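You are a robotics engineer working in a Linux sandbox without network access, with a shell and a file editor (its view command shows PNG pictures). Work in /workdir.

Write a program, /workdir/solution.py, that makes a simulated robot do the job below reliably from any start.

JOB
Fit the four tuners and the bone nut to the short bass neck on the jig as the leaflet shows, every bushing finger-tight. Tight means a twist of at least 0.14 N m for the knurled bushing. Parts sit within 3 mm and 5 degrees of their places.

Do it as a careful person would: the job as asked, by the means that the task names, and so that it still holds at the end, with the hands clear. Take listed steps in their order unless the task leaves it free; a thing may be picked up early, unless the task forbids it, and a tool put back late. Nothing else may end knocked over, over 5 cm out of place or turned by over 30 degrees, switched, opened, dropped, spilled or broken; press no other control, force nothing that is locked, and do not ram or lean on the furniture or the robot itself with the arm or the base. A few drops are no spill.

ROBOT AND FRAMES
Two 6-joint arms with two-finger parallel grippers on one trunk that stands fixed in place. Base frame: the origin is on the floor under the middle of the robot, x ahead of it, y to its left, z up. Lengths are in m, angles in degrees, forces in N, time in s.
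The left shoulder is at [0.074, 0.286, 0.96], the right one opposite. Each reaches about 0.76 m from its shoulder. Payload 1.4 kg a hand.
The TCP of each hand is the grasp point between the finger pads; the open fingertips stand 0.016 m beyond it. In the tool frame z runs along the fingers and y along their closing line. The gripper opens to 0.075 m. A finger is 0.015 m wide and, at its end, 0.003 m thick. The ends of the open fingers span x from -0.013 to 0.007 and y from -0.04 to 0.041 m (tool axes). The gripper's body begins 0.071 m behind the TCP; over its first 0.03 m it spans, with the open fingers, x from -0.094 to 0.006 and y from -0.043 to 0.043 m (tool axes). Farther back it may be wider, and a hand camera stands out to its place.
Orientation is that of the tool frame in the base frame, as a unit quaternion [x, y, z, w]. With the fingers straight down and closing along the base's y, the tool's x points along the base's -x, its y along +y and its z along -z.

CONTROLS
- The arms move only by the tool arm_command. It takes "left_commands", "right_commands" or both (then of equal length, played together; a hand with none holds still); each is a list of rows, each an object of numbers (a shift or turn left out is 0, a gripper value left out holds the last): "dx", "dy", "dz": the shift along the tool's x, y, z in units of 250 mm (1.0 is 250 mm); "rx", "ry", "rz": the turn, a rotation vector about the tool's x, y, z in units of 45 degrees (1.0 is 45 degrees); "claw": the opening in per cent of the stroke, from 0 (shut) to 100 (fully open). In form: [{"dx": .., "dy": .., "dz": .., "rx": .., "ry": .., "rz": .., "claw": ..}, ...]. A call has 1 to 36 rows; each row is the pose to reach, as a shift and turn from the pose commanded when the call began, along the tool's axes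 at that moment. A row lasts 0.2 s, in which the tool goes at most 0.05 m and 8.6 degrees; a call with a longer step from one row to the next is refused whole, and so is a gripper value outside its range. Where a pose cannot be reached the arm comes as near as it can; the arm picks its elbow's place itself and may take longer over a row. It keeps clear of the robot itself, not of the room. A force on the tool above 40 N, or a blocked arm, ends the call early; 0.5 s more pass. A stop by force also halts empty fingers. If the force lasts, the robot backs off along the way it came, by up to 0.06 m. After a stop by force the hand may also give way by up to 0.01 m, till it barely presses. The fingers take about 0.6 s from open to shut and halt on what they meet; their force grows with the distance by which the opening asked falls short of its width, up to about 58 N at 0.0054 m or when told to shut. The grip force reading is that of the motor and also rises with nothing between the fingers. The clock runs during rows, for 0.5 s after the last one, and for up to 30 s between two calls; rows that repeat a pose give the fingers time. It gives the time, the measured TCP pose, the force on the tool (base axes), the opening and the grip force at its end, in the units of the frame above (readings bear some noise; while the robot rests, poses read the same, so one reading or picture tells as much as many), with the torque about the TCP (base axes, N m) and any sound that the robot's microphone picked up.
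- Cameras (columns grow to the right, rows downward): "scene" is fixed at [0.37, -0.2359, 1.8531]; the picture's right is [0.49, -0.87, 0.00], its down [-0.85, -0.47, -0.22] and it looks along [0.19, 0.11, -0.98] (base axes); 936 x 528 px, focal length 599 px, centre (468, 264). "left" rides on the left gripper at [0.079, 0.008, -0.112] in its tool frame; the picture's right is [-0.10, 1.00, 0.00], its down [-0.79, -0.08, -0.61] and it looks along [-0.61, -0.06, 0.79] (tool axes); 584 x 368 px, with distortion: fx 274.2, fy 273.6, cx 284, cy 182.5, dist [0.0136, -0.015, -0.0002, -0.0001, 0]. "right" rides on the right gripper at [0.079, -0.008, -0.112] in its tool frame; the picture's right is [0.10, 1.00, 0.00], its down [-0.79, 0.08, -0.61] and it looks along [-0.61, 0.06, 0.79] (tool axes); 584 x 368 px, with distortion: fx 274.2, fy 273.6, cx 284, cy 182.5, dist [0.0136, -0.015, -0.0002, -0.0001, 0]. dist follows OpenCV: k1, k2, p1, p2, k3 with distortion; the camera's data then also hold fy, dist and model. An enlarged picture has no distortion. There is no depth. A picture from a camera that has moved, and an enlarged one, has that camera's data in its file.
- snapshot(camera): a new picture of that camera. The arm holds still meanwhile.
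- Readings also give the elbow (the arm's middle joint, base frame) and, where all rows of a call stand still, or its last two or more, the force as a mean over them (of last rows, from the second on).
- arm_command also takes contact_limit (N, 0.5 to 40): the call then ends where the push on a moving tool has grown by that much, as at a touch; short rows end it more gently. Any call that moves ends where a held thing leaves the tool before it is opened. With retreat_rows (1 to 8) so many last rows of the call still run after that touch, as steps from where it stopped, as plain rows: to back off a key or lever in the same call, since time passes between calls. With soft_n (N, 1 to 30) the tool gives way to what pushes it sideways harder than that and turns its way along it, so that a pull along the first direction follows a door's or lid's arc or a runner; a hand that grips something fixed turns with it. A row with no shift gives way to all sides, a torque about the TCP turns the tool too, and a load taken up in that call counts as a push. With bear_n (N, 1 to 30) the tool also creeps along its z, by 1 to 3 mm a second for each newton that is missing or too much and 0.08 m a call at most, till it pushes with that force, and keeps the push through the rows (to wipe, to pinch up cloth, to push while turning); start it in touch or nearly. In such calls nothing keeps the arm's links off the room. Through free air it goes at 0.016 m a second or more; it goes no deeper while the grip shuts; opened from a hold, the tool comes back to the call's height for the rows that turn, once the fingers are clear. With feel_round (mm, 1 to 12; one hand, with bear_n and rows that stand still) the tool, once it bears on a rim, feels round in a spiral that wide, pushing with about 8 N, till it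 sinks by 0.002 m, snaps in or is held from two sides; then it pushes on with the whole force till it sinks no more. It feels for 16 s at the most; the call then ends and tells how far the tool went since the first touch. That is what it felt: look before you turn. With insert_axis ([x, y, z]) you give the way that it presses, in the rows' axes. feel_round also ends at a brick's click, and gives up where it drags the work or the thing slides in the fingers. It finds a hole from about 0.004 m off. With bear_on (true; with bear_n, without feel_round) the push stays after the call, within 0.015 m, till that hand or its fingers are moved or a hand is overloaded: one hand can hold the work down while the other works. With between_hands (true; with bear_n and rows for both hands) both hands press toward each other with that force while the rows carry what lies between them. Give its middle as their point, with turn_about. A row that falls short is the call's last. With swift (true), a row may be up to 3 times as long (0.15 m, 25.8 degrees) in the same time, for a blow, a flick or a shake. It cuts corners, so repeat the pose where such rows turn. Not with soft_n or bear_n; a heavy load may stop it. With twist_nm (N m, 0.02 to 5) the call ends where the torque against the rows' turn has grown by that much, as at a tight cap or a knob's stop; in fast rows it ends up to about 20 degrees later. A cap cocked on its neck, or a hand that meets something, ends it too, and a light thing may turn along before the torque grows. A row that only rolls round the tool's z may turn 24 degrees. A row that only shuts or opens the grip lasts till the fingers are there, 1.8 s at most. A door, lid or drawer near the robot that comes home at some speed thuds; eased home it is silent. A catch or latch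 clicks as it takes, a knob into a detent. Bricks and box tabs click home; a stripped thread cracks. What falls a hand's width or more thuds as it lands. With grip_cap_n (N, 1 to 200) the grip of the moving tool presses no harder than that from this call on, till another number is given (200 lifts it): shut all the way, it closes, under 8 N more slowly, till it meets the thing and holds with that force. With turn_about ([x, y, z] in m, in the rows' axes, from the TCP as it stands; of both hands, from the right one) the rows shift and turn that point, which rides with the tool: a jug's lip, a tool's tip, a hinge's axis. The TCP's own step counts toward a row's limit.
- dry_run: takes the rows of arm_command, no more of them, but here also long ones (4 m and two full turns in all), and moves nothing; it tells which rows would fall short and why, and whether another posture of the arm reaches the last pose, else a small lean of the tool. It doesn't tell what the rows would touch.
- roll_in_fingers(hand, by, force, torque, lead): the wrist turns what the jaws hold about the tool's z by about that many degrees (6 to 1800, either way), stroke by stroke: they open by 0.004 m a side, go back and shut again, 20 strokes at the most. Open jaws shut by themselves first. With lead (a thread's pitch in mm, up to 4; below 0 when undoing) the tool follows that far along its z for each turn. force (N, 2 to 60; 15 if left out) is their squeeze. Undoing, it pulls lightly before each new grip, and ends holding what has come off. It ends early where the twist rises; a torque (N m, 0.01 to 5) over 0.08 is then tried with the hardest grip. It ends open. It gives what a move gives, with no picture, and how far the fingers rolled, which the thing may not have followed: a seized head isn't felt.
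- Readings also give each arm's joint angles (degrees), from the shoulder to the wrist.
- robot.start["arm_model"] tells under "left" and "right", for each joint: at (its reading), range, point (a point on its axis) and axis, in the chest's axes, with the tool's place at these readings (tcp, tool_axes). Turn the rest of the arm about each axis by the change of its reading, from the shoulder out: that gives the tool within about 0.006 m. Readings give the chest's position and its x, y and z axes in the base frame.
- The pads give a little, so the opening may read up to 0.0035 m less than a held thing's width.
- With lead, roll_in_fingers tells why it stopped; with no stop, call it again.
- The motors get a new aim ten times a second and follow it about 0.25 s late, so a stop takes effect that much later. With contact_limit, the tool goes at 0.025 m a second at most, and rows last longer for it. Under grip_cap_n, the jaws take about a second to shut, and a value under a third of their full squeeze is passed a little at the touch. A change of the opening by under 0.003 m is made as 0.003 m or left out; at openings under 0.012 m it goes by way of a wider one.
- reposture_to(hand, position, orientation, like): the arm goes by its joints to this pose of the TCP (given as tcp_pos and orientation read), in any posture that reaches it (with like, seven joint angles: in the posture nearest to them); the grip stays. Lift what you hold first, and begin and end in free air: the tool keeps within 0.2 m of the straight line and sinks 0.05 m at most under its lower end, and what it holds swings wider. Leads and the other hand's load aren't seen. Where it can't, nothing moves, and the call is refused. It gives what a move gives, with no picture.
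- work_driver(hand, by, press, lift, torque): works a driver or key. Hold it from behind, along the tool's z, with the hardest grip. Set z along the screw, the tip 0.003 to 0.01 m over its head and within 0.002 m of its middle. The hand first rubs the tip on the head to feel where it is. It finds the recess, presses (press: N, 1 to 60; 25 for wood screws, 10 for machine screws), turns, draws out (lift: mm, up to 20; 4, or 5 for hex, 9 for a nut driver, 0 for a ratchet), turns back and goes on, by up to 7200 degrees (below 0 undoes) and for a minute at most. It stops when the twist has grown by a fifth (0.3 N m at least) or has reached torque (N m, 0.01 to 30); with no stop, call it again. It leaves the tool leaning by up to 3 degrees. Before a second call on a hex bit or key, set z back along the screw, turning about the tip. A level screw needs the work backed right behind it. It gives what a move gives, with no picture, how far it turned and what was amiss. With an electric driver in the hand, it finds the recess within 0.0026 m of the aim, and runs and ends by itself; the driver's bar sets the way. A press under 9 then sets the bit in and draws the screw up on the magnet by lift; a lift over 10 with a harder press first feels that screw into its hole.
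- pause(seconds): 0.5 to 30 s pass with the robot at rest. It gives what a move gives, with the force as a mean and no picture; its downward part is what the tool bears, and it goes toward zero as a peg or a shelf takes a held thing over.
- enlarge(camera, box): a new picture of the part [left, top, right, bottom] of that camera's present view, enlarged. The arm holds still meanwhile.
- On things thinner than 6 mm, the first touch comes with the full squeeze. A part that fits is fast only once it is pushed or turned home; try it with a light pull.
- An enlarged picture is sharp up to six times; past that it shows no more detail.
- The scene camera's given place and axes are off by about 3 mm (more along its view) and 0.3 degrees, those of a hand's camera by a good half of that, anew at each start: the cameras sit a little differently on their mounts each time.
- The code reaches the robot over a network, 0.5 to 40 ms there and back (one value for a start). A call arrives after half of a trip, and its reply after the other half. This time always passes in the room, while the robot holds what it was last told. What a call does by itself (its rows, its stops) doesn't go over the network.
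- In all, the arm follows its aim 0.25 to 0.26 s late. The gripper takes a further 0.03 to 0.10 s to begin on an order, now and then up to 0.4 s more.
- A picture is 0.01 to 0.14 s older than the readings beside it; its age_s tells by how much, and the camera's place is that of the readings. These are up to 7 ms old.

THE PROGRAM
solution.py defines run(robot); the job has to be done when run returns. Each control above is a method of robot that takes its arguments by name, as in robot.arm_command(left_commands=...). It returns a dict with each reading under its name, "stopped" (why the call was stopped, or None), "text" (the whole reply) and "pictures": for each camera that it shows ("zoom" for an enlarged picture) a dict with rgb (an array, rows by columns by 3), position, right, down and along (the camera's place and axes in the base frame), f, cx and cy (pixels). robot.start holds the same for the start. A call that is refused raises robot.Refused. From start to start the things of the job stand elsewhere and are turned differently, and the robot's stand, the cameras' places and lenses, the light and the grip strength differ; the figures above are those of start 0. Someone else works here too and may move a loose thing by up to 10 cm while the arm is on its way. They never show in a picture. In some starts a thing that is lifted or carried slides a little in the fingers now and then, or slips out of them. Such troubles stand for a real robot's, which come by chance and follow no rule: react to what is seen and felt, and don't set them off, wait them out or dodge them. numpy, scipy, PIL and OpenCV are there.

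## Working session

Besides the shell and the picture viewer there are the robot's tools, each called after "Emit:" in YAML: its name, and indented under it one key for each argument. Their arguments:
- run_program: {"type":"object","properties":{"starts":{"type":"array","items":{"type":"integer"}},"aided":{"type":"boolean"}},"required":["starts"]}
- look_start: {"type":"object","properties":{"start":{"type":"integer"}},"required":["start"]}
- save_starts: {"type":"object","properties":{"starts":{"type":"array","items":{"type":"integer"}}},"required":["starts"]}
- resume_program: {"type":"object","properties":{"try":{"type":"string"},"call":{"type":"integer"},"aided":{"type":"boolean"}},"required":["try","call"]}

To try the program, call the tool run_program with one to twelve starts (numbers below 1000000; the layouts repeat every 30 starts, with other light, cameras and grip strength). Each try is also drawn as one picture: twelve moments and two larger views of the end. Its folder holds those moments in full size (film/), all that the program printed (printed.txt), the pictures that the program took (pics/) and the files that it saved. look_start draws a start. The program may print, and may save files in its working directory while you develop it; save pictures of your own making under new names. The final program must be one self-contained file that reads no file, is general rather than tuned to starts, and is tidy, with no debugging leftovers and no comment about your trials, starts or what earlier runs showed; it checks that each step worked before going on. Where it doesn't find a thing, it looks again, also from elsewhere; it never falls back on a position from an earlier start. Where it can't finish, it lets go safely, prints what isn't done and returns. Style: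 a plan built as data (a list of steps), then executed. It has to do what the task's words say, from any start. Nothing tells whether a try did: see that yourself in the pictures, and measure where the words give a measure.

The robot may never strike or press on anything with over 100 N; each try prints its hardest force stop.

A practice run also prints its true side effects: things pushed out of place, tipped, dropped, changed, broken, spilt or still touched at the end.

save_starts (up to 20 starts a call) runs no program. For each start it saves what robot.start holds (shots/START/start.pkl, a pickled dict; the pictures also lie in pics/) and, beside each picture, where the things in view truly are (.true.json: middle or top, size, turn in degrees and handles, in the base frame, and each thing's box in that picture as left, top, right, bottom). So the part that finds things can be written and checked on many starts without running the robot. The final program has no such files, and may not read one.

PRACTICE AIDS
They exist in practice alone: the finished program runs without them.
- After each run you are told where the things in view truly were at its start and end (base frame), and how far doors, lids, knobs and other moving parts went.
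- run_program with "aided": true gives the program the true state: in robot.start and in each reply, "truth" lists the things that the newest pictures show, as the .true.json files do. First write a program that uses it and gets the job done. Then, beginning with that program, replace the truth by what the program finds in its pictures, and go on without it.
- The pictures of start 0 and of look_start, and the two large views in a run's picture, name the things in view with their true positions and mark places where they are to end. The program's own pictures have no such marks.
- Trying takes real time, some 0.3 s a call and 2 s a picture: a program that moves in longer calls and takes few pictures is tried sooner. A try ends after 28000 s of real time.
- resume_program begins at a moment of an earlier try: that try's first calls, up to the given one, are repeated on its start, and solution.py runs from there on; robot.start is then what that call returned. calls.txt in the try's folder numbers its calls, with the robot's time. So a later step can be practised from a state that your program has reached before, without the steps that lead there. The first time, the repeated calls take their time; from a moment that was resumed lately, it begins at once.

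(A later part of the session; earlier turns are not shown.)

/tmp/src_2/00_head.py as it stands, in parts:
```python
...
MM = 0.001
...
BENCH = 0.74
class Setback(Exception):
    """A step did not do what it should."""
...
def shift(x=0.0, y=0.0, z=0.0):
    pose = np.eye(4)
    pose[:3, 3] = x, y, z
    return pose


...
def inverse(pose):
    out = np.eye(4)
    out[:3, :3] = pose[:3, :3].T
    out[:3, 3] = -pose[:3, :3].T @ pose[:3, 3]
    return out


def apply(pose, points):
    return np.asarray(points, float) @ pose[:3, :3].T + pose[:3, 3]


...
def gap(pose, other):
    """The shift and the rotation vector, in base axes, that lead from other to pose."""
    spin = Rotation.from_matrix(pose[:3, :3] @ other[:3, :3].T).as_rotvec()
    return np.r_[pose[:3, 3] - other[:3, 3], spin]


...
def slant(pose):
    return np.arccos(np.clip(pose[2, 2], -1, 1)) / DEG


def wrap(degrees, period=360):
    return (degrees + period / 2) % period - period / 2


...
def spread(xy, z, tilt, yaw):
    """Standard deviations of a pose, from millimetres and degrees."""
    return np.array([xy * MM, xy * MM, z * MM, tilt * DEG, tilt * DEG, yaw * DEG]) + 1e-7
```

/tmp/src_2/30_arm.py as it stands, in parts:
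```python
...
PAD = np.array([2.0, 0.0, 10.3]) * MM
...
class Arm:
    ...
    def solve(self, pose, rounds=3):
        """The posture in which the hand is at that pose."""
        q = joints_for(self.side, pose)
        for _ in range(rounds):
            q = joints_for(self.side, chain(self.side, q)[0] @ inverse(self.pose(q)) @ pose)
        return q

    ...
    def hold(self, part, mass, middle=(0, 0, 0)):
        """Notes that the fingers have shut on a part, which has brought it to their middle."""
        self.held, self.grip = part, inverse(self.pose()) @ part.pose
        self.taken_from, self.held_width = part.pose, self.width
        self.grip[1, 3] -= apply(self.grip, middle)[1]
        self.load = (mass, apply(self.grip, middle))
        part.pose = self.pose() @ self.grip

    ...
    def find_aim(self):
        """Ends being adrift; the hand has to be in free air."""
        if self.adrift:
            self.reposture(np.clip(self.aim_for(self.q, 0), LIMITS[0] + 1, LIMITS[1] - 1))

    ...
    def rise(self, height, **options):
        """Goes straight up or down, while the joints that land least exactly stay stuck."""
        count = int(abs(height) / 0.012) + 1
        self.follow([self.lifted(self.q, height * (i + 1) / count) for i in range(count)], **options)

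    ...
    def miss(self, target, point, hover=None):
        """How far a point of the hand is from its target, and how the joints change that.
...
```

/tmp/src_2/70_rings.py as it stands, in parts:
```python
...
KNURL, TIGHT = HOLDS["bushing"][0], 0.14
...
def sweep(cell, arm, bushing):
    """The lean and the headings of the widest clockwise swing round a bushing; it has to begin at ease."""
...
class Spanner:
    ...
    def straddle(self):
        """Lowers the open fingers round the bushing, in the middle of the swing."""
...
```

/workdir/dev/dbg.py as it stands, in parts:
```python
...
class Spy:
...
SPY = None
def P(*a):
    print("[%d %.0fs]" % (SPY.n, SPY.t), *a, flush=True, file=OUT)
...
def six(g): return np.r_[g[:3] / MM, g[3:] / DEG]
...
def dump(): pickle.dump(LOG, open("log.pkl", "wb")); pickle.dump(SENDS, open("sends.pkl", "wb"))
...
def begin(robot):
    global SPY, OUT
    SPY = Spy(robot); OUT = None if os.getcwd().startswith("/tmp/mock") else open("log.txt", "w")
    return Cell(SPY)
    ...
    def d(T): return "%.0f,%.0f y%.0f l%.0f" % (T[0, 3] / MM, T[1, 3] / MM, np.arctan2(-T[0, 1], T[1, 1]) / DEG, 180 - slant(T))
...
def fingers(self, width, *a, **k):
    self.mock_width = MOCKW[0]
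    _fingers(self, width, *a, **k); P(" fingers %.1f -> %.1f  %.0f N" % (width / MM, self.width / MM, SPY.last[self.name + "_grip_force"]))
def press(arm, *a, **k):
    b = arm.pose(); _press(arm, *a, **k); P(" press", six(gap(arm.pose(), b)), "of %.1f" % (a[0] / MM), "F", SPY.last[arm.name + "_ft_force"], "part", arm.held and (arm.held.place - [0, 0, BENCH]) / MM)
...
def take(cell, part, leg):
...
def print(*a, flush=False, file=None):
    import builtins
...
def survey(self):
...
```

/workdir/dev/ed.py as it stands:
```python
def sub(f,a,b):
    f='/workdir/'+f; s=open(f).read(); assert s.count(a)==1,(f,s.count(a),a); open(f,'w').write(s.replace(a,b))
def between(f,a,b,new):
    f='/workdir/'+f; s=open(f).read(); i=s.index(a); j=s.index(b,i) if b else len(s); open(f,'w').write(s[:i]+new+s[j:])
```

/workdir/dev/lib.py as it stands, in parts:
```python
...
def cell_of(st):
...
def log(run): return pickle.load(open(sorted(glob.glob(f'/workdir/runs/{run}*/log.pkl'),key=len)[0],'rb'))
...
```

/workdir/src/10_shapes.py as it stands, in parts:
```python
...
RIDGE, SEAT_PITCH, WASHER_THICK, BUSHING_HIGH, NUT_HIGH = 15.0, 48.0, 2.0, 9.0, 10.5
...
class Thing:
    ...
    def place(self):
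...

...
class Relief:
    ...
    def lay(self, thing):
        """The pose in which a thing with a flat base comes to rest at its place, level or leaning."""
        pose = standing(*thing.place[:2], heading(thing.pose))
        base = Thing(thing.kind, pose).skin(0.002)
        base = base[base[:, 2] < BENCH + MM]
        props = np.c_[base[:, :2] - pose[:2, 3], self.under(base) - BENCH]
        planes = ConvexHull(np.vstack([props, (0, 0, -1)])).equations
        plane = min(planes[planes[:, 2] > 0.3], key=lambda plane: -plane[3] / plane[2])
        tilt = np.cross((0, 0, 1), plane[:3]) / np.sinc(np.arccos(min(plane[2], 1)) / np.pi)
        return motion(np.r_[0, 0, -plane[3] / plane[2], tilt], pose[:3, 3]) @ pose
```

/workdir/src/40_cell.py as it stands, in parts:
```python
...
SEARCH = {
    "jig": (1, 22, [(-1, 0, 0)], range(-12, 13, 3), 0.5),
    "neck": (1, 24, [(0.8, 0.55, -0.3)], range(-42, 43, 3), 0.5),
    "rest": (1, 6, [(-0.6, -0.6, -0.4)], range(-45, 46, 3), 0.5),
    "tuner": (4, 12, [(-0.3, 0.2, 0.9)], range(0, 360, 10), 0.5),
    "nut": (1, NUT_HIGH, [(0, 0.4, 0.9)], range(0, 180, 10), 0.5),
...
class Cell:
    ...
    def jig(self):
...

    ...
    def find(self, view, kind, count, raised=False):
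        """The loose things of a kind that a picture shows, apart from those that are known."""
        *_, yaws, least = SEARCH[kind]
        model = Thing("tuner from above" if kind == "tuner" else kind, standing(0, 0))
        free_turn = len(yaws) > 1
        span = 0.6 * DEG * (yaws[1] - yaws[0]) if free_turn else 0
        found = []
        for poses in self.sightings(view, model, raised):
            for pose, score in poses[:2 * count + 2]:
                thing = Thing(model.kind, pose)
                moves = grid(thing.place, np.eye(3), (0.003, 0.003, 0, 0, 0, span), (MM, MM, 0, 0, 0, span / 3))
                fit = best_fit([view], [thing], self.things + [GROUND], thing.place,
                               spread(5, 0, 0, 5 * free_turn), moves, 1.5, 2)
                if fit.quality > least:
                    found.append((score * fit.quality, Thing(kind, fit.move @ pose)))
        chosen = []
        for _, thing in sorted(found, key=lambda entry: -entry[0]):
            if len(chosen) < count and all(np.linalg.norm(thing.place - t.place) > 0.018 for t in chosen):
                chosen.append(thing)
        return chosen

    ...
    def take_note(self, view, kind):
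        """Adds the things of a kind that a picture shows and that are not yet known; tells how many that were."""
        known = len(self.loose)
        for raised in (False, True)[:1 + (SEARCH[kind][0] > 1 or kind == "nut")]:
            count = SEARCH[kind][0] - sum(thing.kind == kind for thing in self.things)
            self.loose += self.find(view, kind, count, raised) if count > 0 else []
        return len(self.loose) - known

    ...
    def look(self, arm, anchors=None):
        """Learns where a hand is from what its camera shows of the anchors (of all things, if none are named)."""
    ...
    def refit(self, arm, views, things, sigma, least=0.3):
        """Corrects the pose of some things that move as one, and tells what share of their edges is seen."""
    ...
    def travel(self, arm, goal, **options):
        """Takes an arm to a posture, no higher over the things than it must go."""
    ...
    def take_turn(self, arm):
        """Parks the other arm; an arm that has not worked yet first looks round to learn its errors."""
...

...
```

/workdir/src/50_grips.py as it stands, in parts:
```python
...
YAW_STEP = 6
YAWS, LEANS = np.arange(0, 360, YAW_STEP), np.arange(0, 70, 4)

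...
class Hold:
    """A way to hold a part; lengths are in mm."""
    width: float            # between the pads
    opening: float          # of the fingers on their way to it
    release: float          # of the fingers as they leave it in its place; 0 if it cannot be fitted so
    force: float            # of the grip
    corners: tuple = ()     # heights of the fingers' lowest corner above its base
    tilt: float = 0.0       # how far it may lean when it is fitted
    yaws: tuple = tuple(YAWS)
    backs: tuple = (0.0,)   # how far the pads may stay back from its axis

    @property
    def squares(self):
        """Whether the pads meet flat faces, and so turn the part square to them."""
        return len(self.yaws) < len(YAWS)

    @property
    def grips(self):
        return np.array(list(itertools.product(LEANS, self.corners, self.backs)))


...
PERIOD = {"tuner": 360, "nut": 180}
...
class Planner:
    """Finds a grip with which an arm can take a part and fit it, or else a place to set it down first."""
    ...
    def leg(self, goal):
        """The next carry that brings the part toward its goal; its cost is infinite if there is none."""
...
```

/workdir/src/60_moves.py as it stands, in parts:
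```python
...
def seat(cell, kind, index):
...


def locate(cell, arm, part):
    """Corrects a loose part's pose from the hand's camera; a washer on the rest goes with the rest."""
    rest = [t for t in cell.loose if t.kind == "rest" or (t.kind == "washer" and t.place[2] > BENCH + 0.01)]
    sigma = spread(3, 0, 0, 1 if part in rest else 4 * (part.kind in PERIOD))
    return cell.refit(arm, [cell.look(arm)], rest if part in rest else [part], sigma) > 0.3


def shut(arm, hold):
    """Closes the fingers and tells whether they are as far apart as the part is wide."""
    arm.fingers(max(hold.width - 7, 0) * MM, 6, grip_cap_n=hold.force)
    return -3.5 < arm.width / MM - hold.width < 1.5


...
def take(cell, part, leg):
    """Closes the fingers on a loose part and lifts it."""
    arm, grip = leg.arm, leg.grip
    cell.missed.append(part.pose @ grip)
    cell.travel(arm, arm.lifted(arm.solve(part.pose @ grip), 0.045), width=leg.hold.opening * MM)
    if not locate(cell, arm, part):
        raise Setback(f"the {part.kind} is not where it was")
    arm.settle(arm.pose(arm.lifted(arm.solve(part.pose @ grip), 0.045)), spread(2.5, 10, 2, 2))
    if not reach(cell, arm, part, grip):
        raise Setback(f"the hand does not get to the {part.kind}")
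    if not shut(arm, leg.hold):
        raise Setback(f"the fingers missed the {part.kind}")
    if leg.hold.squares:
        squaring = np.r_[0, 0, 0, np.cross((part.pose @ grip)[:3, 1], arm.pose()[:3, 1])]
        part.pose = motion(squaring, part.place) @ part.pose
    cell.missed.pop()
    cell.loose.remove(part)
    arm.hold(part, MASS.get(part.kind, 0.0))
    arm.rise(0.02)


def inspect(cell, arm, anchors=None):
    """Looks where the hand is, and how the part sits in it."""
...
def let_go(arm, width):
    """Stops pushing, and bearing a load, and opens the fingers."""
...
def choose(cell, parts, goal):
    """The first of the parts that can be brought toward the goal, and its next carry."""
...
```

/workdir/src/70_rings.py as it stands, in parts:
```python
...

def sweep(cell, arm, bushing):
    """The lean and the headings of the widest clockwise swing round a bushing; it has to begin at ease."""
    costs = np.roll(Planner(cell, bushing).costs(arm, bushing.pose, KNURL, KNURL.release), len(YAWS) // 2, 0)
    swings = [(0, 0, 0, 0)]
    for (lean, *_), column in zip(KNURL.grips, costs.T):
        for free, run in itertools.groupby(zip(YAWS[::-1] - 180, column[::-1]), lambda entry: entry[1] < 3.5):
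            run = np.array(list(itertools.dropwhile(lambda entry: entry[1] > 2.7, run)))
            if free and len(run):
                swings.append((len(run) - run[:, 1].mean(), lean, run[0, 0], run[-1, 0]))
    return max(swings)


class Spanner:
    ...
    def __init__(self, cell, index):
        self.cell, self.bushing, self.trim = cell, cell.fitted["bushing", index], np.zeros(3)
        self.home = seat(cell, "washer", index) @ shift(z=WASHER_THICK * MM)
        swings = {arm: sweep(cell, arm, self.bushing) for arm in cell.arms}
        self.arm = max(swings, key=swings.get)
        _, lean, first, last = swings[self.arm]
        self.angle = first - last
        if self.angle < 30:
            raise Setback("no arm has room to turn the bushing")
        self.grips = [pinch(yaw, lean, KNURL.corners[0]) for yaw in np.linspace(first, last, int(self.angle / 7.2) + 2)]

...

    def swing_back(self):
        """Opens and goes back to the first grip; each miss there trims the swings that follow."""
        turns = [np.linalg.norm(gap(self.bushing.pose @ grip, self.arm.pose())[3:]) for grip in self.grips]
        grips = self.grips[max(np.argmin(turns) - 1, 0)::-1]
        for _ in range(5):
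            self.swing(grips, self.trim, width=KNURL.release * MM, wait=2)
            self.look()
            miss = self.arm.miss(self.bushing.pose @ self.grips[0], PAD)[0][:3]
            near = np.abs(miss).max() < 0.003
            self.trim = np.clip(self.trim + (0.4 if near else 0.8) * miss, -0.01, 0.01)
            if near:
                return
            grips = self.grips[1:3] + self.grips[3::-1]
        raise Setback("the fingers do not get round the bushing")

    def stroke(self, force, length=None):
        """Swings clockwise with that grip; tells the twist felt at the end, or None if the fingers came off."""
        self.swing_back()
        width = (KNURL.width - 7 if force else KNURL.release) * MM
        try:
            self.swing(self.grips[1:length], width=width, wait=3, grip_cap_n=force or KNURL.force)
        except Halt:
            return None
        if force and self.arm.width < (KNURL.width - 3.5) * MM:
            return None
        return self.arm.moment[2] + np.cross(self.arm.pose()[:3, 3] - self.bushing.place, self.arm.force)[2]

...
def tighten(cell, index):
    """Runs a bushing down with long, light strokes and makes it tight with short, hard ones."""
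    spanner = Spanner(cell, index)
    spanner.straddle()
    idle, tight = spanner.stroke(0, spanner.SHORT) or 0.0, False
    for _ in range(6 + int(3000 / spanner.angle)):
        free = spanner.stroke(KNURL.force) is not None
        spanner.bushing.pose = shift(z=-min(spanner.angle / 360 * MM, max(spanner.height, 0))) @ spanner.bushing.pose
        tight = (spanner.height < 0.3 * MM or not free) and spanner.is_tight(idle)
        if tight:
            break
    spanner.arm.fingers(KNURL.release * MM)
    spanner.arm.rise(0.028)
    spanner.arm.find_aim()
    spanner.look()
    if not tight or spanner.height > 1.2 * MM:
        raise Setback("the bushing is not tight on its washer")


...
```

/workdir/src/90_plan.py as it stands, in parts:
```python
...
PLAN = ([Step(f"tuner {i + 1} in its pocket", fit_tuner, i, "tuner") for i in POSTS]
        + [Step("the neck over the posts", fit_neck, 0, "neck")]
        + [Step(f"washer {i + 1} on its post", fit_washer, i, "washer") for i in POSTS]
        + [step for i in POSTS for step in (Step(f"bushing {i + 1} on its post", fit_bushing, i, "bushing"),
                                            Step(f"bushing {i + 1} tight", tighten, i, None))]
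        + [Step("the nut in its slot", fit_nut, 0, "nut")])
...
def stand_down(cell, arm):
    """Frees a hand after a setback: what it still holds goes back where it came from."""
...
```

```bash
cd /workdir/dev; python - <<'E'
from ed import *
sub('src/10_shapes.py','planes[planes[:, 2] > 0.3]','planes[planes[:, 2] > 0.01]')
sub('src/40_cell.py','(False, True)[:1 + (SEARCH[kind][0] > 1 or kind == "nut")]','(False, True)[:SEARCH[kind][0]]')
sub('src/40_cell.py','if fit.quality > least:\n                    found','if fit.quality > least + 0.1 * raised and fit.count > 15:\n                    found')
between('src/60_moves.py','def locate(','def shut','''def locate(cell, arm, part):
    """Corrects a loose part's pose from the hand's camera; a washer on the rest's ridge goes with the rest."""
    ridge = BENCH + RIDGE * MM
    rest = [t for t in cell.loose if t.kind == "rest" or (t.kind == "washer" and abs(t.place[2] - ridge) < 0.3 * MM)]
    sigma = spread(3, 0, 0, 1 if part in rest else 4 * (part.kind in PERIOD))
    return cell.refit(arm, [cell.look(arm)], rest if part in rest else [part], sigma) > 0.3


''')
sub('src/60_moves.py','''        raise Setback(f"the hand does not get to the {part.kind}")
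''','''        raise Setback(f"the hand does not get to the {part.kind}")
    if leg.hold.flush:
        arm.press(0.002 - arm.miss(part.pose @ grip, PAD)[0][2])
''')
sub('src/50_grips.py','''    @property
    def grips(self):''','''    @property
    def flush(self):
        """Whether the fingers have to come down on what the part lies on."""
        return 0 < self.corners[0] < 1

    @property
    def grips(self):''')
# tightening
sub('src/70_rings.py','''def sweep(cell, arm, bushing):
    """The lean and the headings of the widest clockwise swing round a bushing; it has to begin at ease."""
    costs = np.roll(Planner(cell, bushing).costs(arm, bushing.pose, KNURL, KNURL.release), len(YAWS) // 2, 0)
''','''def sweep(cell, arm, bushing, home):
    """The lean and the headings of the widest clockwise swing round a bushing; it has to begin at ease."""
    costs = np.roll(Planner(cell, bushing).costs(arm, home, KNURL, KNURL.release), len(YAWS) // 2, 0)
''')
sub('src/70_rings.py','sweep(cell, arm, self.bushing)','sweep(cell, arm, self.bushing, self.home)')
sub('src/70_rings.py','''    def swing_back(self):''','''    def lift_off(self):
        self.arm.fingers(KNURL.release * MM)
        self.arm.rise(0.028)
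        self.arm.find_aim()

    def swing_back(self):''')
sub('src/70_rings.py','''came off."""
        self.swing_back()
''','''came off."""
        if self.arm.adrift:
            self.lift_off()
            self.straddle()
        self.swing_back()
''')
sub('src/70_rings.py','''    spanner.arm.fingers(KNURL.release * MM)
    spanner.arm.rise(0.028)
    spanner.arm.find_aim()
''','''    spanner.lift_off()
''')
E
cat > t90.py <<'E'
from lib import *
for run in ('035_start15','035_start9','035_start5','035_start16','035_start3'):
    L=log(run)
    for e in L:
        if e['tag']=='step' and 'tight' in e['step']:
            c=cell_of(e['state']); i=int(e['step'].split()[1])-1; b=c.fitted['bushing',i]; home=seat(c,'washer',i)@shift(z=2*MM)
            out=[]
            for rel,pose in ((34,b.pose),(34,home),(31,home)):
                KNURL.release=rel; s=sweep(c,c.arms[0],b,pose); out.append('l%d %d..%d (%d)'%(*s[1:],s[2]-s[3]))
            print(run,i,'jig %.2f %.2f'%tuple(c.jig.place[:2]),out,flush=True)
E
python t90.py
```

```text
035_start15 0 jig 0.71 0.41 ['l64 54..-42 (96)', 'l68 36..-42 (78)', 'l68 36..-42 (78)']
035_start15 1 jig 0.71 0.41 ['l64 60..-42 (102)', 'l52 42..-36 (78)', 'l56 48..-36 (84)']
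035_start15 2 jig 0.71 0.41 ['l60 48..-48 (96)', 'l52 42..-36 (78)', 'l56 48..-42 (90)']
035_start9 0 jig 0.71 0.26 ['l64 48..-54 (102)', 'l64 36..-54 (90)', 'l64 36..-54 (90)']
035_start9 1 jig 0.71 0.26 ['l56 36..-54 (90)', 'l52 30..-48 (78)', 'l52 30..-48 (78)']
035_start9 2 jig 0.71 0.26 ['l56 30..-54 (84)', 'l64 36..-36 (72)', 'l52 24..-48 (72)']
035_start9 3 jig 0.71 0.26 ['l60 24..-54 (78)', 'l64 30..-36 (66)', 'l64 30..-36 (66)']
035_start5 0 jig 0.66 0.41 ['l60 54..-42 (96)', 'l52 54..-36 (90)', 'l52 54..-36 (90)']
035_start5 1 jig 0.66 0.41 ['l60 60..-48 (108)', 'l52 54..-42 (96)', 'l52 54..-42 (96)']
035_start5 2 jig 0.66 0.41 ['l60 54..-54 (108)', 'l52 48..-42 (90)', 'l52 48..-42 (90)']
035_start5 3 jig 0.66 0.41 ['l56 48..-54 (102)', 'l48 42..-48 (90)', 'l56 48..-42 (90)']
035_start16 0 jig 0.61 0.47 ['l44 78..-48 (126)', 'l44 78..-48 (126)', 'l44 78..-48 (126)']
035_start16 1 jig 0.61 0.47 ['l52 84..-60 (144)', 'l48 84..-54 (138)', 'l48 84..-54 (138)']
035_start16 2 jig 0.61 0.47 ['l48 78..-66 (144)', 'l48 78..-66 (144)', 'l48 78..-66 (144)']
035_start16 3 jig 0.61 0.47 ['l52 72..-72 (144)', 'l48 72..-72 (144)', 'l48 72..-72 (144)']
035_start3 0 jig 0.61 0.41 ['l44 78..-54 (132)', 'l44 78..-54 (132)', 'l44 78..-54 (132)']
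035_start3 1 jig 0.61 0.41 ['l44 78..-60 (138)', 'l44 78..-60 (138)', 'l44 78..-60 (138)']
035_start3 2 jig 0.61 0.41 ['l40 72..-66 (138)', 'l40 72..-66 (138)', 'l40 72..-66 (138)']
035_start3 3 jig 0.61 0.41 ['l52 72..-72 (144)', 'l40 66..-72 (138)', 'l40 66..-72 (138)']
```

```bash
cd /workdir/dev; python - <<'E'
from ed import *
sub('src/50_grips.py','np.arange(0, 70, 4)','np.arange(0, 66, 4)')
E
cat > e12.py <<'E'
def run(robot):
    cell = begin(robot); rng = np.random.default_rng(int(robot.start["left_tcp_pos"][0] * 1e4))
    step = PLAN[5]; SPY.last = robot.start
    def stock():
        for arm in cell.arms: stand_down(cell, arm)
        cell.loose = []; cell.survey()
        rest = [t for t in cell.loose if t.kind == "rest"][0]
        ws = [t for t in cell.loose if t.kind == "washer"]
        def off(t):
            p = apply(inverse(rest.pose), t.place) / MM
            return p, np.hypot(p[0], wrap(p[1], SEAT_PITCH)) > 3 or abs(p[2] - RIDGE) > 1
        P("WASHERS", [(off(t)[0], round(slant(t.pose))) for t in ws if off(t)[1]], len(ws))
        return rest, sorted(ws, key=lambda t: not off(t)[1])
    try:
        for k in range(7):
            try:
                rest, ws = stock()
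                goal = shift(z=0.005) @ seat(cell, "washer", 1)
                part, leg = choose(cell, ws, goal)
                if not cell.take_turn(leg.arm):
                    part, leg = choose(cell, ws, goal); cell.take_turn(leg.arm)
                arm = leg.arm; stray = ws.index(part) == 0 and k > 0
                P("TAKE", ws.index(part), apply(inverse(rest.pose), part.place) / MM, round(slant(part.pose)))
                take(cell, part, leg)
                inspect(cell, arm); inspect(cell, arm)
                P("TAKEN w %.1f" % (arm.width / MM), "slant %.0f" % slant(arm.held.pose), six(gap(arm.grip, inverse(leg.grip))))
                if k == 6: break
                x = rng.uniform(-18, 18) if k % 3 < 2 else rng.uniform(-60, -40)
                place = apply(rest.pose, np.array([x, rng.uniform(-6, 14), rng.uniform(24, 40)]) * MM)
                P("DROP at", apply(inverse(rest.pose), place) / MM)
                cell.travel(arm, arm.solve(shift(*(place - arm.held.place)) @ arm.pose()))
                let_go(arm, 45); cell.look(arm)
            except Setback as e:
                print("round", k, e)
            dump()
    except Exception:
        traceback.print_exc()
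    dump()
E
cd ..; python dev/build.py dev/dbg.py dev/e12.py
```

```text
built 2165 lines
```

Emit:
run_program:
  starts: [30,33,34,35,39,40,41,46]
  aided: true

```text
start 30: the program ran to its end; ended at 280 s after 195 calls; force stops 0; side effects: none; picture: runs/036_start30/film.png
truly, at the start (base frame, m): short bass neck middle [0.579, -0.139, 0.755], turned -90.0 degrees; bone nut middle [0.526, -0.572, 0.745], turned -102.0 degrees; bass tuner middle [0.454, 0.005, 0.766], turned 114.0 degrees; washer middle [0.49, -0.126, 0.756], turned -88.0 degrees; bass tuner middle [0.495, 0.109, 0.766], turned -177.0 degrees; washer middle [0.492, -0.174, 0.756], turned -88.0 degrees; bass tuner middle [0.509, 0.226, 0.766], turned 55.0 degrees; washer middle [0.494, -0.222, 0.756], turned -88.0 degrees; bass tuner middle [0.422, -0.12, 0.766], turned 171.0 degrees; washer middle [0.496, -0.27, 0.756], turned -88.0 degrees; knurled bushing middle [0.61, -0.56, 0.744], turned -7.0 degrees; knurled bushing middle [0.426, -0.438, 0.744], turned -102.0 degrees; knurled bushing middle [0.515, -0.404, 0.744], turned 174.0 degrees; knurled bushing middle [0.585, -0.491, 0.744], turned -39.0 degrees; valve middle [0.568, -0.695, 0.793], turned -90.0 degrees; washer rest middle [0.494, -0.226, 0.747], turned -88.0 degrees
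truly, at the end (base frame, m): 
round 5 no arm can take the washer where it has to go
round 6 no arm can take the washer where it has to go

start 33: the program ran to its end; ended at 309 s after 209 calls; force stops 0; side effects: tuner washer is still touched; picture: runs/036_start33/film.png
truly, at the start (base frame, m): short bass neck middle [0.486, 0.145, 0.755], turned -89.0 degrees; bone nut middle [0.534, -0.233, 0.745], turned -115.0 degrees; bass tuner middle [0.45, 0.533, 0.766], turned -88.0 degrees; washer middle [0.396, 0.119, 0.756], turned -91.0 degrees; bass tuner middle [0.379, 0.414, 0.766], turned -98.0 degrees; washer middle [0.395, 0.071, 0.756], turned -91.0 degrees; bass tuner middle [0.357, 0.351, 0.766], turned -81.0 degrees; washer middle [0.395, 0.023, 0.756], turned -91.0 degrees; bass tuner middle [0.38, 0.229, 0.766], turned -90.0 degrees; washer middle [0.394, -0.025, 0.756], turned -91.0 degrees; knurled bushing middle [0.327, -0.041, 0.744], turned 102.0 degrees; knurled bushing middle [0.354, -0.174, 0.744], turned -150.0 degrees; knurled bushing middle [0.416, -0.195, 0.744], turned -103.0 degrees; knurled bushing middle [0.541, -0.297, 0.744], turned -40.0 degrees; washer rest middle [0.395, 0.019, 0.747], turned -91.0 degrees; valve middle [0.468, -0.445, 0.793], turned -90.0 degrees
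truly, at the end (base frame, m): short bass neck middle [0.486, 0.145, 0.755], turned -89.0 degrees; bone nut middle [0.534, -0.233, 0.745], turned -115.0 degrees; bass tuner middle [0.45, 0.533, 0.766], turned -88.0 degrees; washer middle [0.354, 0.121, 0.761], turned -75.0 degrees; bass tuner middle [0.379, 0.414, 0.766], turned -98.0 degrees; washer middle [0.397, 0.066, 0.756], turned -91.0 degrees; bass tuner middle [0.357, 0.351, 0.766], turned -81.0 degrees; washer middle [0.395, 0.018, 0.756], turned -91.0 degrees; bass tuner middle [0.38, 0.229, 0.766], turned -90.0 degrees; washer middle [0.394, -0.029, 0.756], turned -91.0 degrees; knurled bushing middle [0.327, -0.041, 0.744], turned 102.0 degrees; knurled bushing middle [0.354, -0.174, 0.744], turned -150.0 degrees; knurled bushing middle [0.416, -0.195, 0.744], turned -103.0 degrees; knurled bushing middle [0.541, -0.297, 0.744], turned -40.0 degrees; washer rest middle [0.395, 0.013, 0.747], turned -91.0 degrees; valve middle [0.468, -0.445, 0.793], turned -90.0 degrees

start 34: the program ran to its end; ended at 301 s after 201 calls; force stops 0; side effects: none; picture: runs/036_start34/film.png
truly, at the start (base frame, m): short bass neck middle [0.57, 0.182, 0.754], turned -89.0 degrees; bone nut middle [0.494, 0.219, 0.745], turned -71.0 degrees; bass tuner middle [0.534, 0.543, 0.766], turned -85.0 degrees; washer middle [0.442, 0.152, 0.756], turned -102.0 degrees; bass tuner middle [0.44, 0.391, 0.766], turned 84.0 degrees; washer middle [0.432, 0.105, 0.756], turned -102.0 degrees; bass tuner middle [0.43, 0.542, 0.766], turned -60.0 degrees; washer middle [0.423, 0.058, 0.756], turned -102.0 degrees; bass tuner middle [0.409, 0.256, 0.766], turned -168.0 degrees; washer middle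 [0.413, 0.011, 0.756], turned -102.0 degrees; knurled bushing middle [0.535, -0.224, 0.744], turned -17.0 degrees; knurled bushing middle [0.584, -0.182, 0.744], turned 131.0 degrees; knurled bushing middle [0.513, -0.355, 0.744], turned -90.0 degrees; knurled bushing middle [0.447, -0.145, 0.744], turned -5.0 degrees; valve middle [0.518, -0.445, 0.793], turned -90.0 degrees; valve holder middle [0.518, -0.445, 0.751], turned -90.0 degrees
truly, at the end (base frame, m): short bass neck middle [0.57, 0.182, 0.754], turned -89.0 degrees; bone nut middle [0.494, 0.219, 0.745], turned -71.0 degrees; bass tuner middle [0.534, 0.543, 0.766], turned -85.0 degrees; washer middle [0.403, 0.158, 0.741], turned -58.0 degrees; bass tuner middle [0.44, 0.391, 0.766], turned 84.0 degrees; washer middle [0.432, 0.105, 0.756], turned -102.0 degrees; bass tuner middle [0.43, 0.542, 0.766], turned -60.0 degrees; washer middle [0.423, 0.058, 0.756], turned -102.0 degrees; bass tuner middle [0.409, 0.256, 0.766], turned -168.0 degrees; washer middle [0.413, 0.011, 0.756], turned -102.0 degrees; knurled bushing middle [0.535, -0.224, 0.744], turned -17.0 degrees; knurled bushing middle [0.584, -0.182, 0.744], turned 131.0 degrees; knurled bushing middle [0.513, -0.355, 0.744], turned -90.0 degrees; knurled bushing middle [0.447, -0.145, 0.744], turned -5.0 degrees; washer rest middle [0.422, 0.054, 0.747], turned -102.0 degrees
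round 1 the fingers missed the washer
round 6 the fingers missed the washer

start 35: the program ran to its end; ended at 302 s after 207 calls; force stops 0; side effects: tuner washer is still touched; picture: runs/036_start35/film.png
truly, at the start (base frame, m): short bass neck middle [0.526, 0.149, 0.755], turned -92.0 degrees; bone nut middle [0.425, -0.296, 0.745], turned -32.0 degrees; bass tuner middle [0.504, 0.544, 0.766], turned -15.0 degrees; washer middle [0.442, 0.158, 0.756], turned -94.0 degrees; bass tuner middle [0.413, 0.381, 0.766], turned -129.0 degrees; washer middle [0.439, 0.11, 0.756], turned -94.0 degrees; bass tuner middle [0.407, 0.29, 0.766], turned 167.0 degrees; washer middle [0.436, 0.062, 0.756], turned -94.0 degrees; bass tuner middle [0.372, 0.168, 0.766], turned 177.0 degrees; washer middle [0.433, 0.014, 0.756], turned -94.0 degrees; knurled bushing middle [0.392, -0.178, 0.744], turned -109.0 degrees; knurled bushing middle [0.424, -0.11, 0.744], turned -160.0 degrees; knurled bushing middle [0.548, -0.281, 0.744], turned -33.0 degrees; knurled bushing middle [0.66, -0.245, 0.744], turned -131.0 degrees; washer rest middle [0.436, 0.058, 0.747], turned -94.0 degrees; valve middle [0.518, -0.445, 0.793], turned -90.0 degrees
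truly, at the end (base frame, m): short bass neck middle [0.526, 0.149, 0.755], turned -92.0 degrees; bass tuner middle [0.504, 0.544, 0.766], turned -15.0 degrees; washer middle [0.427, 0.168, 0.747], turned -76.0 degrees; bass tuner middle [0.413, 0.381, 0.766], turned -129.0 degrees; washer middle [0.395, 0.162, 0.758], turned -85.0 degrees; bass tuner middle [0.407, 0.29, 0.766], turned 167.0 degrees; washer middle [0.436, 0.062, 0.756], turned -93.0 degrees; bass tuner middle [0.361, 0.17, 0.766], turned -176.0 degrees; washer middle [0.434, 0.014, 0.756], turned -94.0 degrees; knurled bushing middle [0.424, -0.11, 0.744], turned -160.0 degrees; knurled bushing middle [0.548, -0.281, 0.744], turned -33.0 degrees; knurled bushing middle [0.66, -0.245, 0.744], turned -131.0 degrees; washer rest middle [0.436, 0.057, 0.747], turned -93.0 degrees

start 39: the program ran to its end; ended at 284 s after 185 calls; force stops 0; side effects: none; picture: runs/036_start39/film.png
truly, at the start (base frame, m): short bass neck middle [0.588, 0.002, 0.755], turned -90.0 degrees; bone nut middle [0.524, -0.106, 0.745], turned -13.0 degrees; bass tuner middle [0.48, 0.217, 0.766], turned 96.0 degrees; washer middle [0.483, -0.01, 0.756], turned -90.0 degrees; bass tuner middle [0.488, 0.343, 0.766], turned 116.0 degrees; washer middle [0.483, -0.058, 0.756], turned -90.0 degrees; bass tuner middle [0.489, 0.16, 0.766], turned -76.0 degrees; washer middle [0.483, -0.106, 0.756], turned -90.0 degrees; bass tuner middle [0.49, 0.054, 0.766], turned -105.0 degrees; washer middle [0.483, -0.154, 0.756], turned -90.0 degrees; knurled bushing middle [0.538, -0.474, 0.744], turned 174.0 degrees; knurled bushing middle [0.564, -0.333, 0.744], turned 167.0 degrees; knurled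 bushing middle [0.429, -0.234, 0.744], turned -103.0 degrees; knurled bushing middle [0.517, -0.333, 0.744], turned -31.0 degrees; washer rest middle [0.483, -0.11, 0.747], turned -90.0 degrees; valve middle [0.568, -0.595, 0.793], turned -90.0 degrees
truly, at the end (base frame, m): short bass neck middle [0.588, 0.002, 0.755], turned -90.0 degrees; bone nut middle [0.524, -0.106, 0.745], turned -13.0 degrees; bass tuner middle [0.48, 0.217, 0.766], turned 96.0 degrees; washer middle [0.433, -0.091, 0.741], turned -105.0 degrees; bass tuner middle [0.488, 0.343, 0.766], turned 116.0 degrees; washer middle [0.465, -0.01, 0.747], turned -109.0 degrees; bass tuner middle [0.489, 0.16, 0.766], turned -76.0 degrees; washer middle [0.484, -0.105, 0.756], turned -90.0 degrees; bass tuner middle [0.49, 0.054, 0.766], turned -105.0 degrees; washer middle [0.484, -0.153, 0.756], turned -90.0 degrees; knurled bushing middle [0.538, -0.474, 0.744], turned 174.0 degrees; knurled bushing middle [0.564, -0.333, 0.744], turned 167.0 degrees; knurled bushing middle [0.429, -0.234, 0.744], turned -103.0 degrees; knurled bushing middle [0.517, -0.333, 0.744], turned -31.0 degrees; washer rest middle [0.484, -0.108, 0.747], turned -90.0 degrees
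round 4 the fingers missed the washer
round 6 the washer is not where it was

start 40: the program ran to its end; ended at 259 s after 173 calls; force stops 0; side effects: tuner washer is still touched; picture: runs/036_start40/film.png
truly, at the start (base frame, m): short bass neck middle [0.547, 0.143, 0.755], turned -91.0 degrees; bone nut middle [0.398, -0.126, 0.745], turned -76.0 degrees; bass tuner middle [0.392, 0.199, 0.766], turned -83.0 degrees; washer middle [0.47, 0.192, 0.756], turned -91.0 degrees; bass tuner middle [0.395, 0.326, 0.766], turned -109.0 degrees; washer middle [0.469, 0.144, 0.756], turned -91.0 degrees; bass tuner middle [0.555, 0.544, 0.766], turned 102.0 degrees; washer middle [0.469, 0.096, 0.756], turned -91.0 degrees; bass tuner middle [0.45, 0.259, 0.766], turned -107.0 degrees; washer middle [0.468, 0.048, 0.756], turned -91.0 degrees; knurled bushing middle [0.432, -0.299, 0.744], turned -39.0 degrees; knurled bushing middle [0.412, 0.073, 0.744], turned -143.0 degrees; knurled bushing middle [0.447, -0.18, 0.744], turned -39.0 degrees; knurled bushing middle [0.639, -0.316, 0.744], turned -113.0 degrees; washer rest middle [0.469, 0.092, 0.747], turned -91.0 degrees
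truly, at the end (base frame, m): short bass neck middle [0.547, 0.143, 0.755], turned -91.0 degrees; bone nut middle [0.398, -0.126, 0.745], turned -76.0 degrees; bass tuner middle [0.392, 0.199, 0.766], turned -83.0 degrees; washer middle [0.416, 0.178, 0.747], turned -56.0 degrees; bass tuner middle [0.395, 0.326, 0.766], turned -109.0 degrees; washer middle [0.454, 0.138, 0.756], turned -91.0 degrees; bass tuner middle [0.555, 0.544, 0.766], turned 102.0 degrees; washer middle [0.469, 0.089, 0.747], turned -72.0 degrees; bass tuner middle [0.45, 0.259, 0.766], turned -107.0 degrees; washer middle [0.474, 0.043, 0.764], turned -81.0 degrees; knurled bushing middle [0.432, -0.299, 0.744], turned -39.0 degrees; knurled bushing middle [0.412, 0.073, 0.744], turned -143.0 degrees; knurled bushing middle [0.447, -0.18, 0.744], turned -39.0 degrees; knurled bushing middle [0.639, -0.316, 0.744], turned -113.0 degrees; washer rest middle [0.454, 0.083, 0.747], turned -87.0 degrees
round 1 the fingers missed the washer
round 2 the washer is not where it was
round 3 the washer is not where it was
round 5 the fingers missed the washer

start 41: the program ran to its end; ended at 293 s after 190 calls; force stops 0; side effects: none; picture: runs/036_start41/film.png
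truly, at the start (base frame, m): short bass neck middle [0.594, 0.093, 0.755], turned -87.0 degrees; bone nut middle [0.427, 0.047, 0.745], turned 143.0 degrees; bass tuner middle [0.48, 0.396, 0.766], turned 155.0 degrees; washer middle [0.482, 0.038, 0.756], turned -89.0 degrees; bass tuner middle [0.47, 0.291, 0.766], turned -105.0 degrees; washer middle [0.483, -0.01, 0.756], turned -89.0 degrees; bass tuner middle [0.441, 0.213, 0.766], turned -45.0 degrees; washer middle [0.483, -0.058, 0.756], turned -89.0 degrees; bass tuner middle [0.468, 0.117, 0.766], turned 134.0 degrees; washer middle [0.484, -0.106, 0.756], turned -89.0 degrees; knurled bushing middle [0.542, -0.281, 0.744], turned 121.0 degrees; knurled bushing middle [0.579, -0.401, 0.744], turned 74.0 degrees; knurled bushing middle [0.491, -0.285, 0.744], turned -57.0 degrees; knurled bushing middle [0.437, -0.274, 0.744], turned -129.0 degrees; washer rest middle [0.483, -0.062, 0.747], turned -89.0 degrees; valve middle [0.568, -0.545, 0.793], turned -90.0 degrees
truly, at the end (base frame, m): short bass neck middle [0.594, 0.093, 0.755], turned -87.0 degrees; bone nut middle [0.427, 0.047, 0.745], turned 143.0 degrees; bass tuner middle [0.48, 0.396, 0.766], turned 155.0 degrees; washer middle [0.45, 0.034, 0.744], turned -64.0 degrees; bass tuner middle [0.47, 0.291, 0.766], turned -105.0 degrees; washer middle [0.443, 0.035, 0.744], turned -169.0 degrees; bass tuner middle [0.441, 0.213, 0.766], turned -45.0 degrees; washer middle [0.484, -0.057, 0.756], turned -89.0 degrees; bass tuner middle [0.468, 0.117, 0.766], turned 134.0 degrees; washer middle [0.484, -0.105, 0.756], turned -89.0 degrees; knurled bushing middle [0.542, -0.281, 0.744], turned 121.0 degrees; knurled bushing middle [0.579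, -0.401, 0.744], turned 74.0 degrees; knurled bushing middle [0.491, -0.285, 0.744], turned -57.0 degrees; knurled bushing middle [0.437, -0.274, 0.744], turned -129.0 degrees; washer rest middle [0.484, -0.061, 0.747], turned -89.0 degrees
round 2 the left arm was stopped: stopped in row 7 (left hand): the held thing left the tool; the commanded pose is now the measured one
round 6 the washer is not where it was

start 46: the program ran to its end; ended at 4 s after 12 calls; force stops 0; side effects: none; picture: runs/036_start46/film.png
truly, at the start (base frame, m): short bass neck middle [0.485, 0.21, 0.755], turned -91.0 degrees; bone nut middle [0.39, -0.137, 0.745], turned -83.0 degrees; bass tuner middle [0.391, 0.48, 0.766], turned -81.0 degrees; washer middle [0.347, 0.214, 0.756], turned -90.0 degrees; bass tuner middle [0.383, 0.428, 0.766], turned -94.0 degrees; washer middle [0.347, 0.166, 0.756], turned -90.0 degrees; bass tuner middle [0.389, 0.576, 0.766], turned 101.0 degrees; washer middle [0.346, 0.118, 0.756], turned -90.0 degrees; bass tuner middle [0.356, 0.346, 0.766], turned 20.0 degrees; washer middle [0.346, 0.07, 0.756], turned -90.0 degrees; knurled bushing middle [0.376, -0.227, 0.744], turned 30.0 degrees; knurled bushing middle [0.399, -0.077, 0.744], turned 130.0 degrees; knurled bushing middle [0.528, -0.19, 0.744], turned -3.0 degrees; knurled bushing middle [0.493, -0.139, 0.744], turned 62.0 degrees; washer rest middle [0.346, 0.114, 0.747], turned -90.0 degrees
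truly, at the end (base frame, m): short bass neck middle [0.485, 0.21, 0.755], turned -91.0 degrees; bone nut middle [0.39, -0.137, 0.745], turned -83.0 degrees; bass tuner middle [0.391, 0.48, 0.766], turned -81.0 degrees; washer middle [0.347, 0.214, 0.756], turned -90.0 degrees; bass tuner middle [0.383, 0.428, 0.766], turned -94.0 degrees; washer middle [0.347, 0.166, 0.756], turned -90.0 degrees; bass tuner middle [0.389, 0.576, 0.766], turned 101.0 degrees; washer middle [0.346, 0.118, 0.756], turned -90.0 degrees; bass tuner middle [0.356, 0.346, 0.766], turned 20.0 degrees; washer middle [0.346, 0.07, 0.756], turned -90.0 degrees; knurled bushing middle [0.399, -0.077, 0.744], turned 130.0 degrees; knurled bushing middle [0.528, -0.19, 0.744], turned -3.0 degrees; knurled bushing middle [0.493, -0.139, 0.744], turned 62.0 degrees; thumb nut middle [0.508, -0.553, 0.895], turned -90.0 degrees; valve middle [0.468, -0.395, 0.793], turned -90.0 degrees; valve holder middle [0.468, -0.395, 0.751], turned -90.0 degrees
Traceback (most recent call last):
  File "solution.py", line 2142, in run
    rest, ws = stock()
               ~~~~~^^
  File "solution.py", line 2132, in stock
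    rest = [t for t in cell.loose if t.kind == "rest"][0]
           ~~~~~~~~~~~~~~~~~~~~~~~~~~~~~~~~~~~~~~~~~~~^^^
IndexError: list index out of range
```

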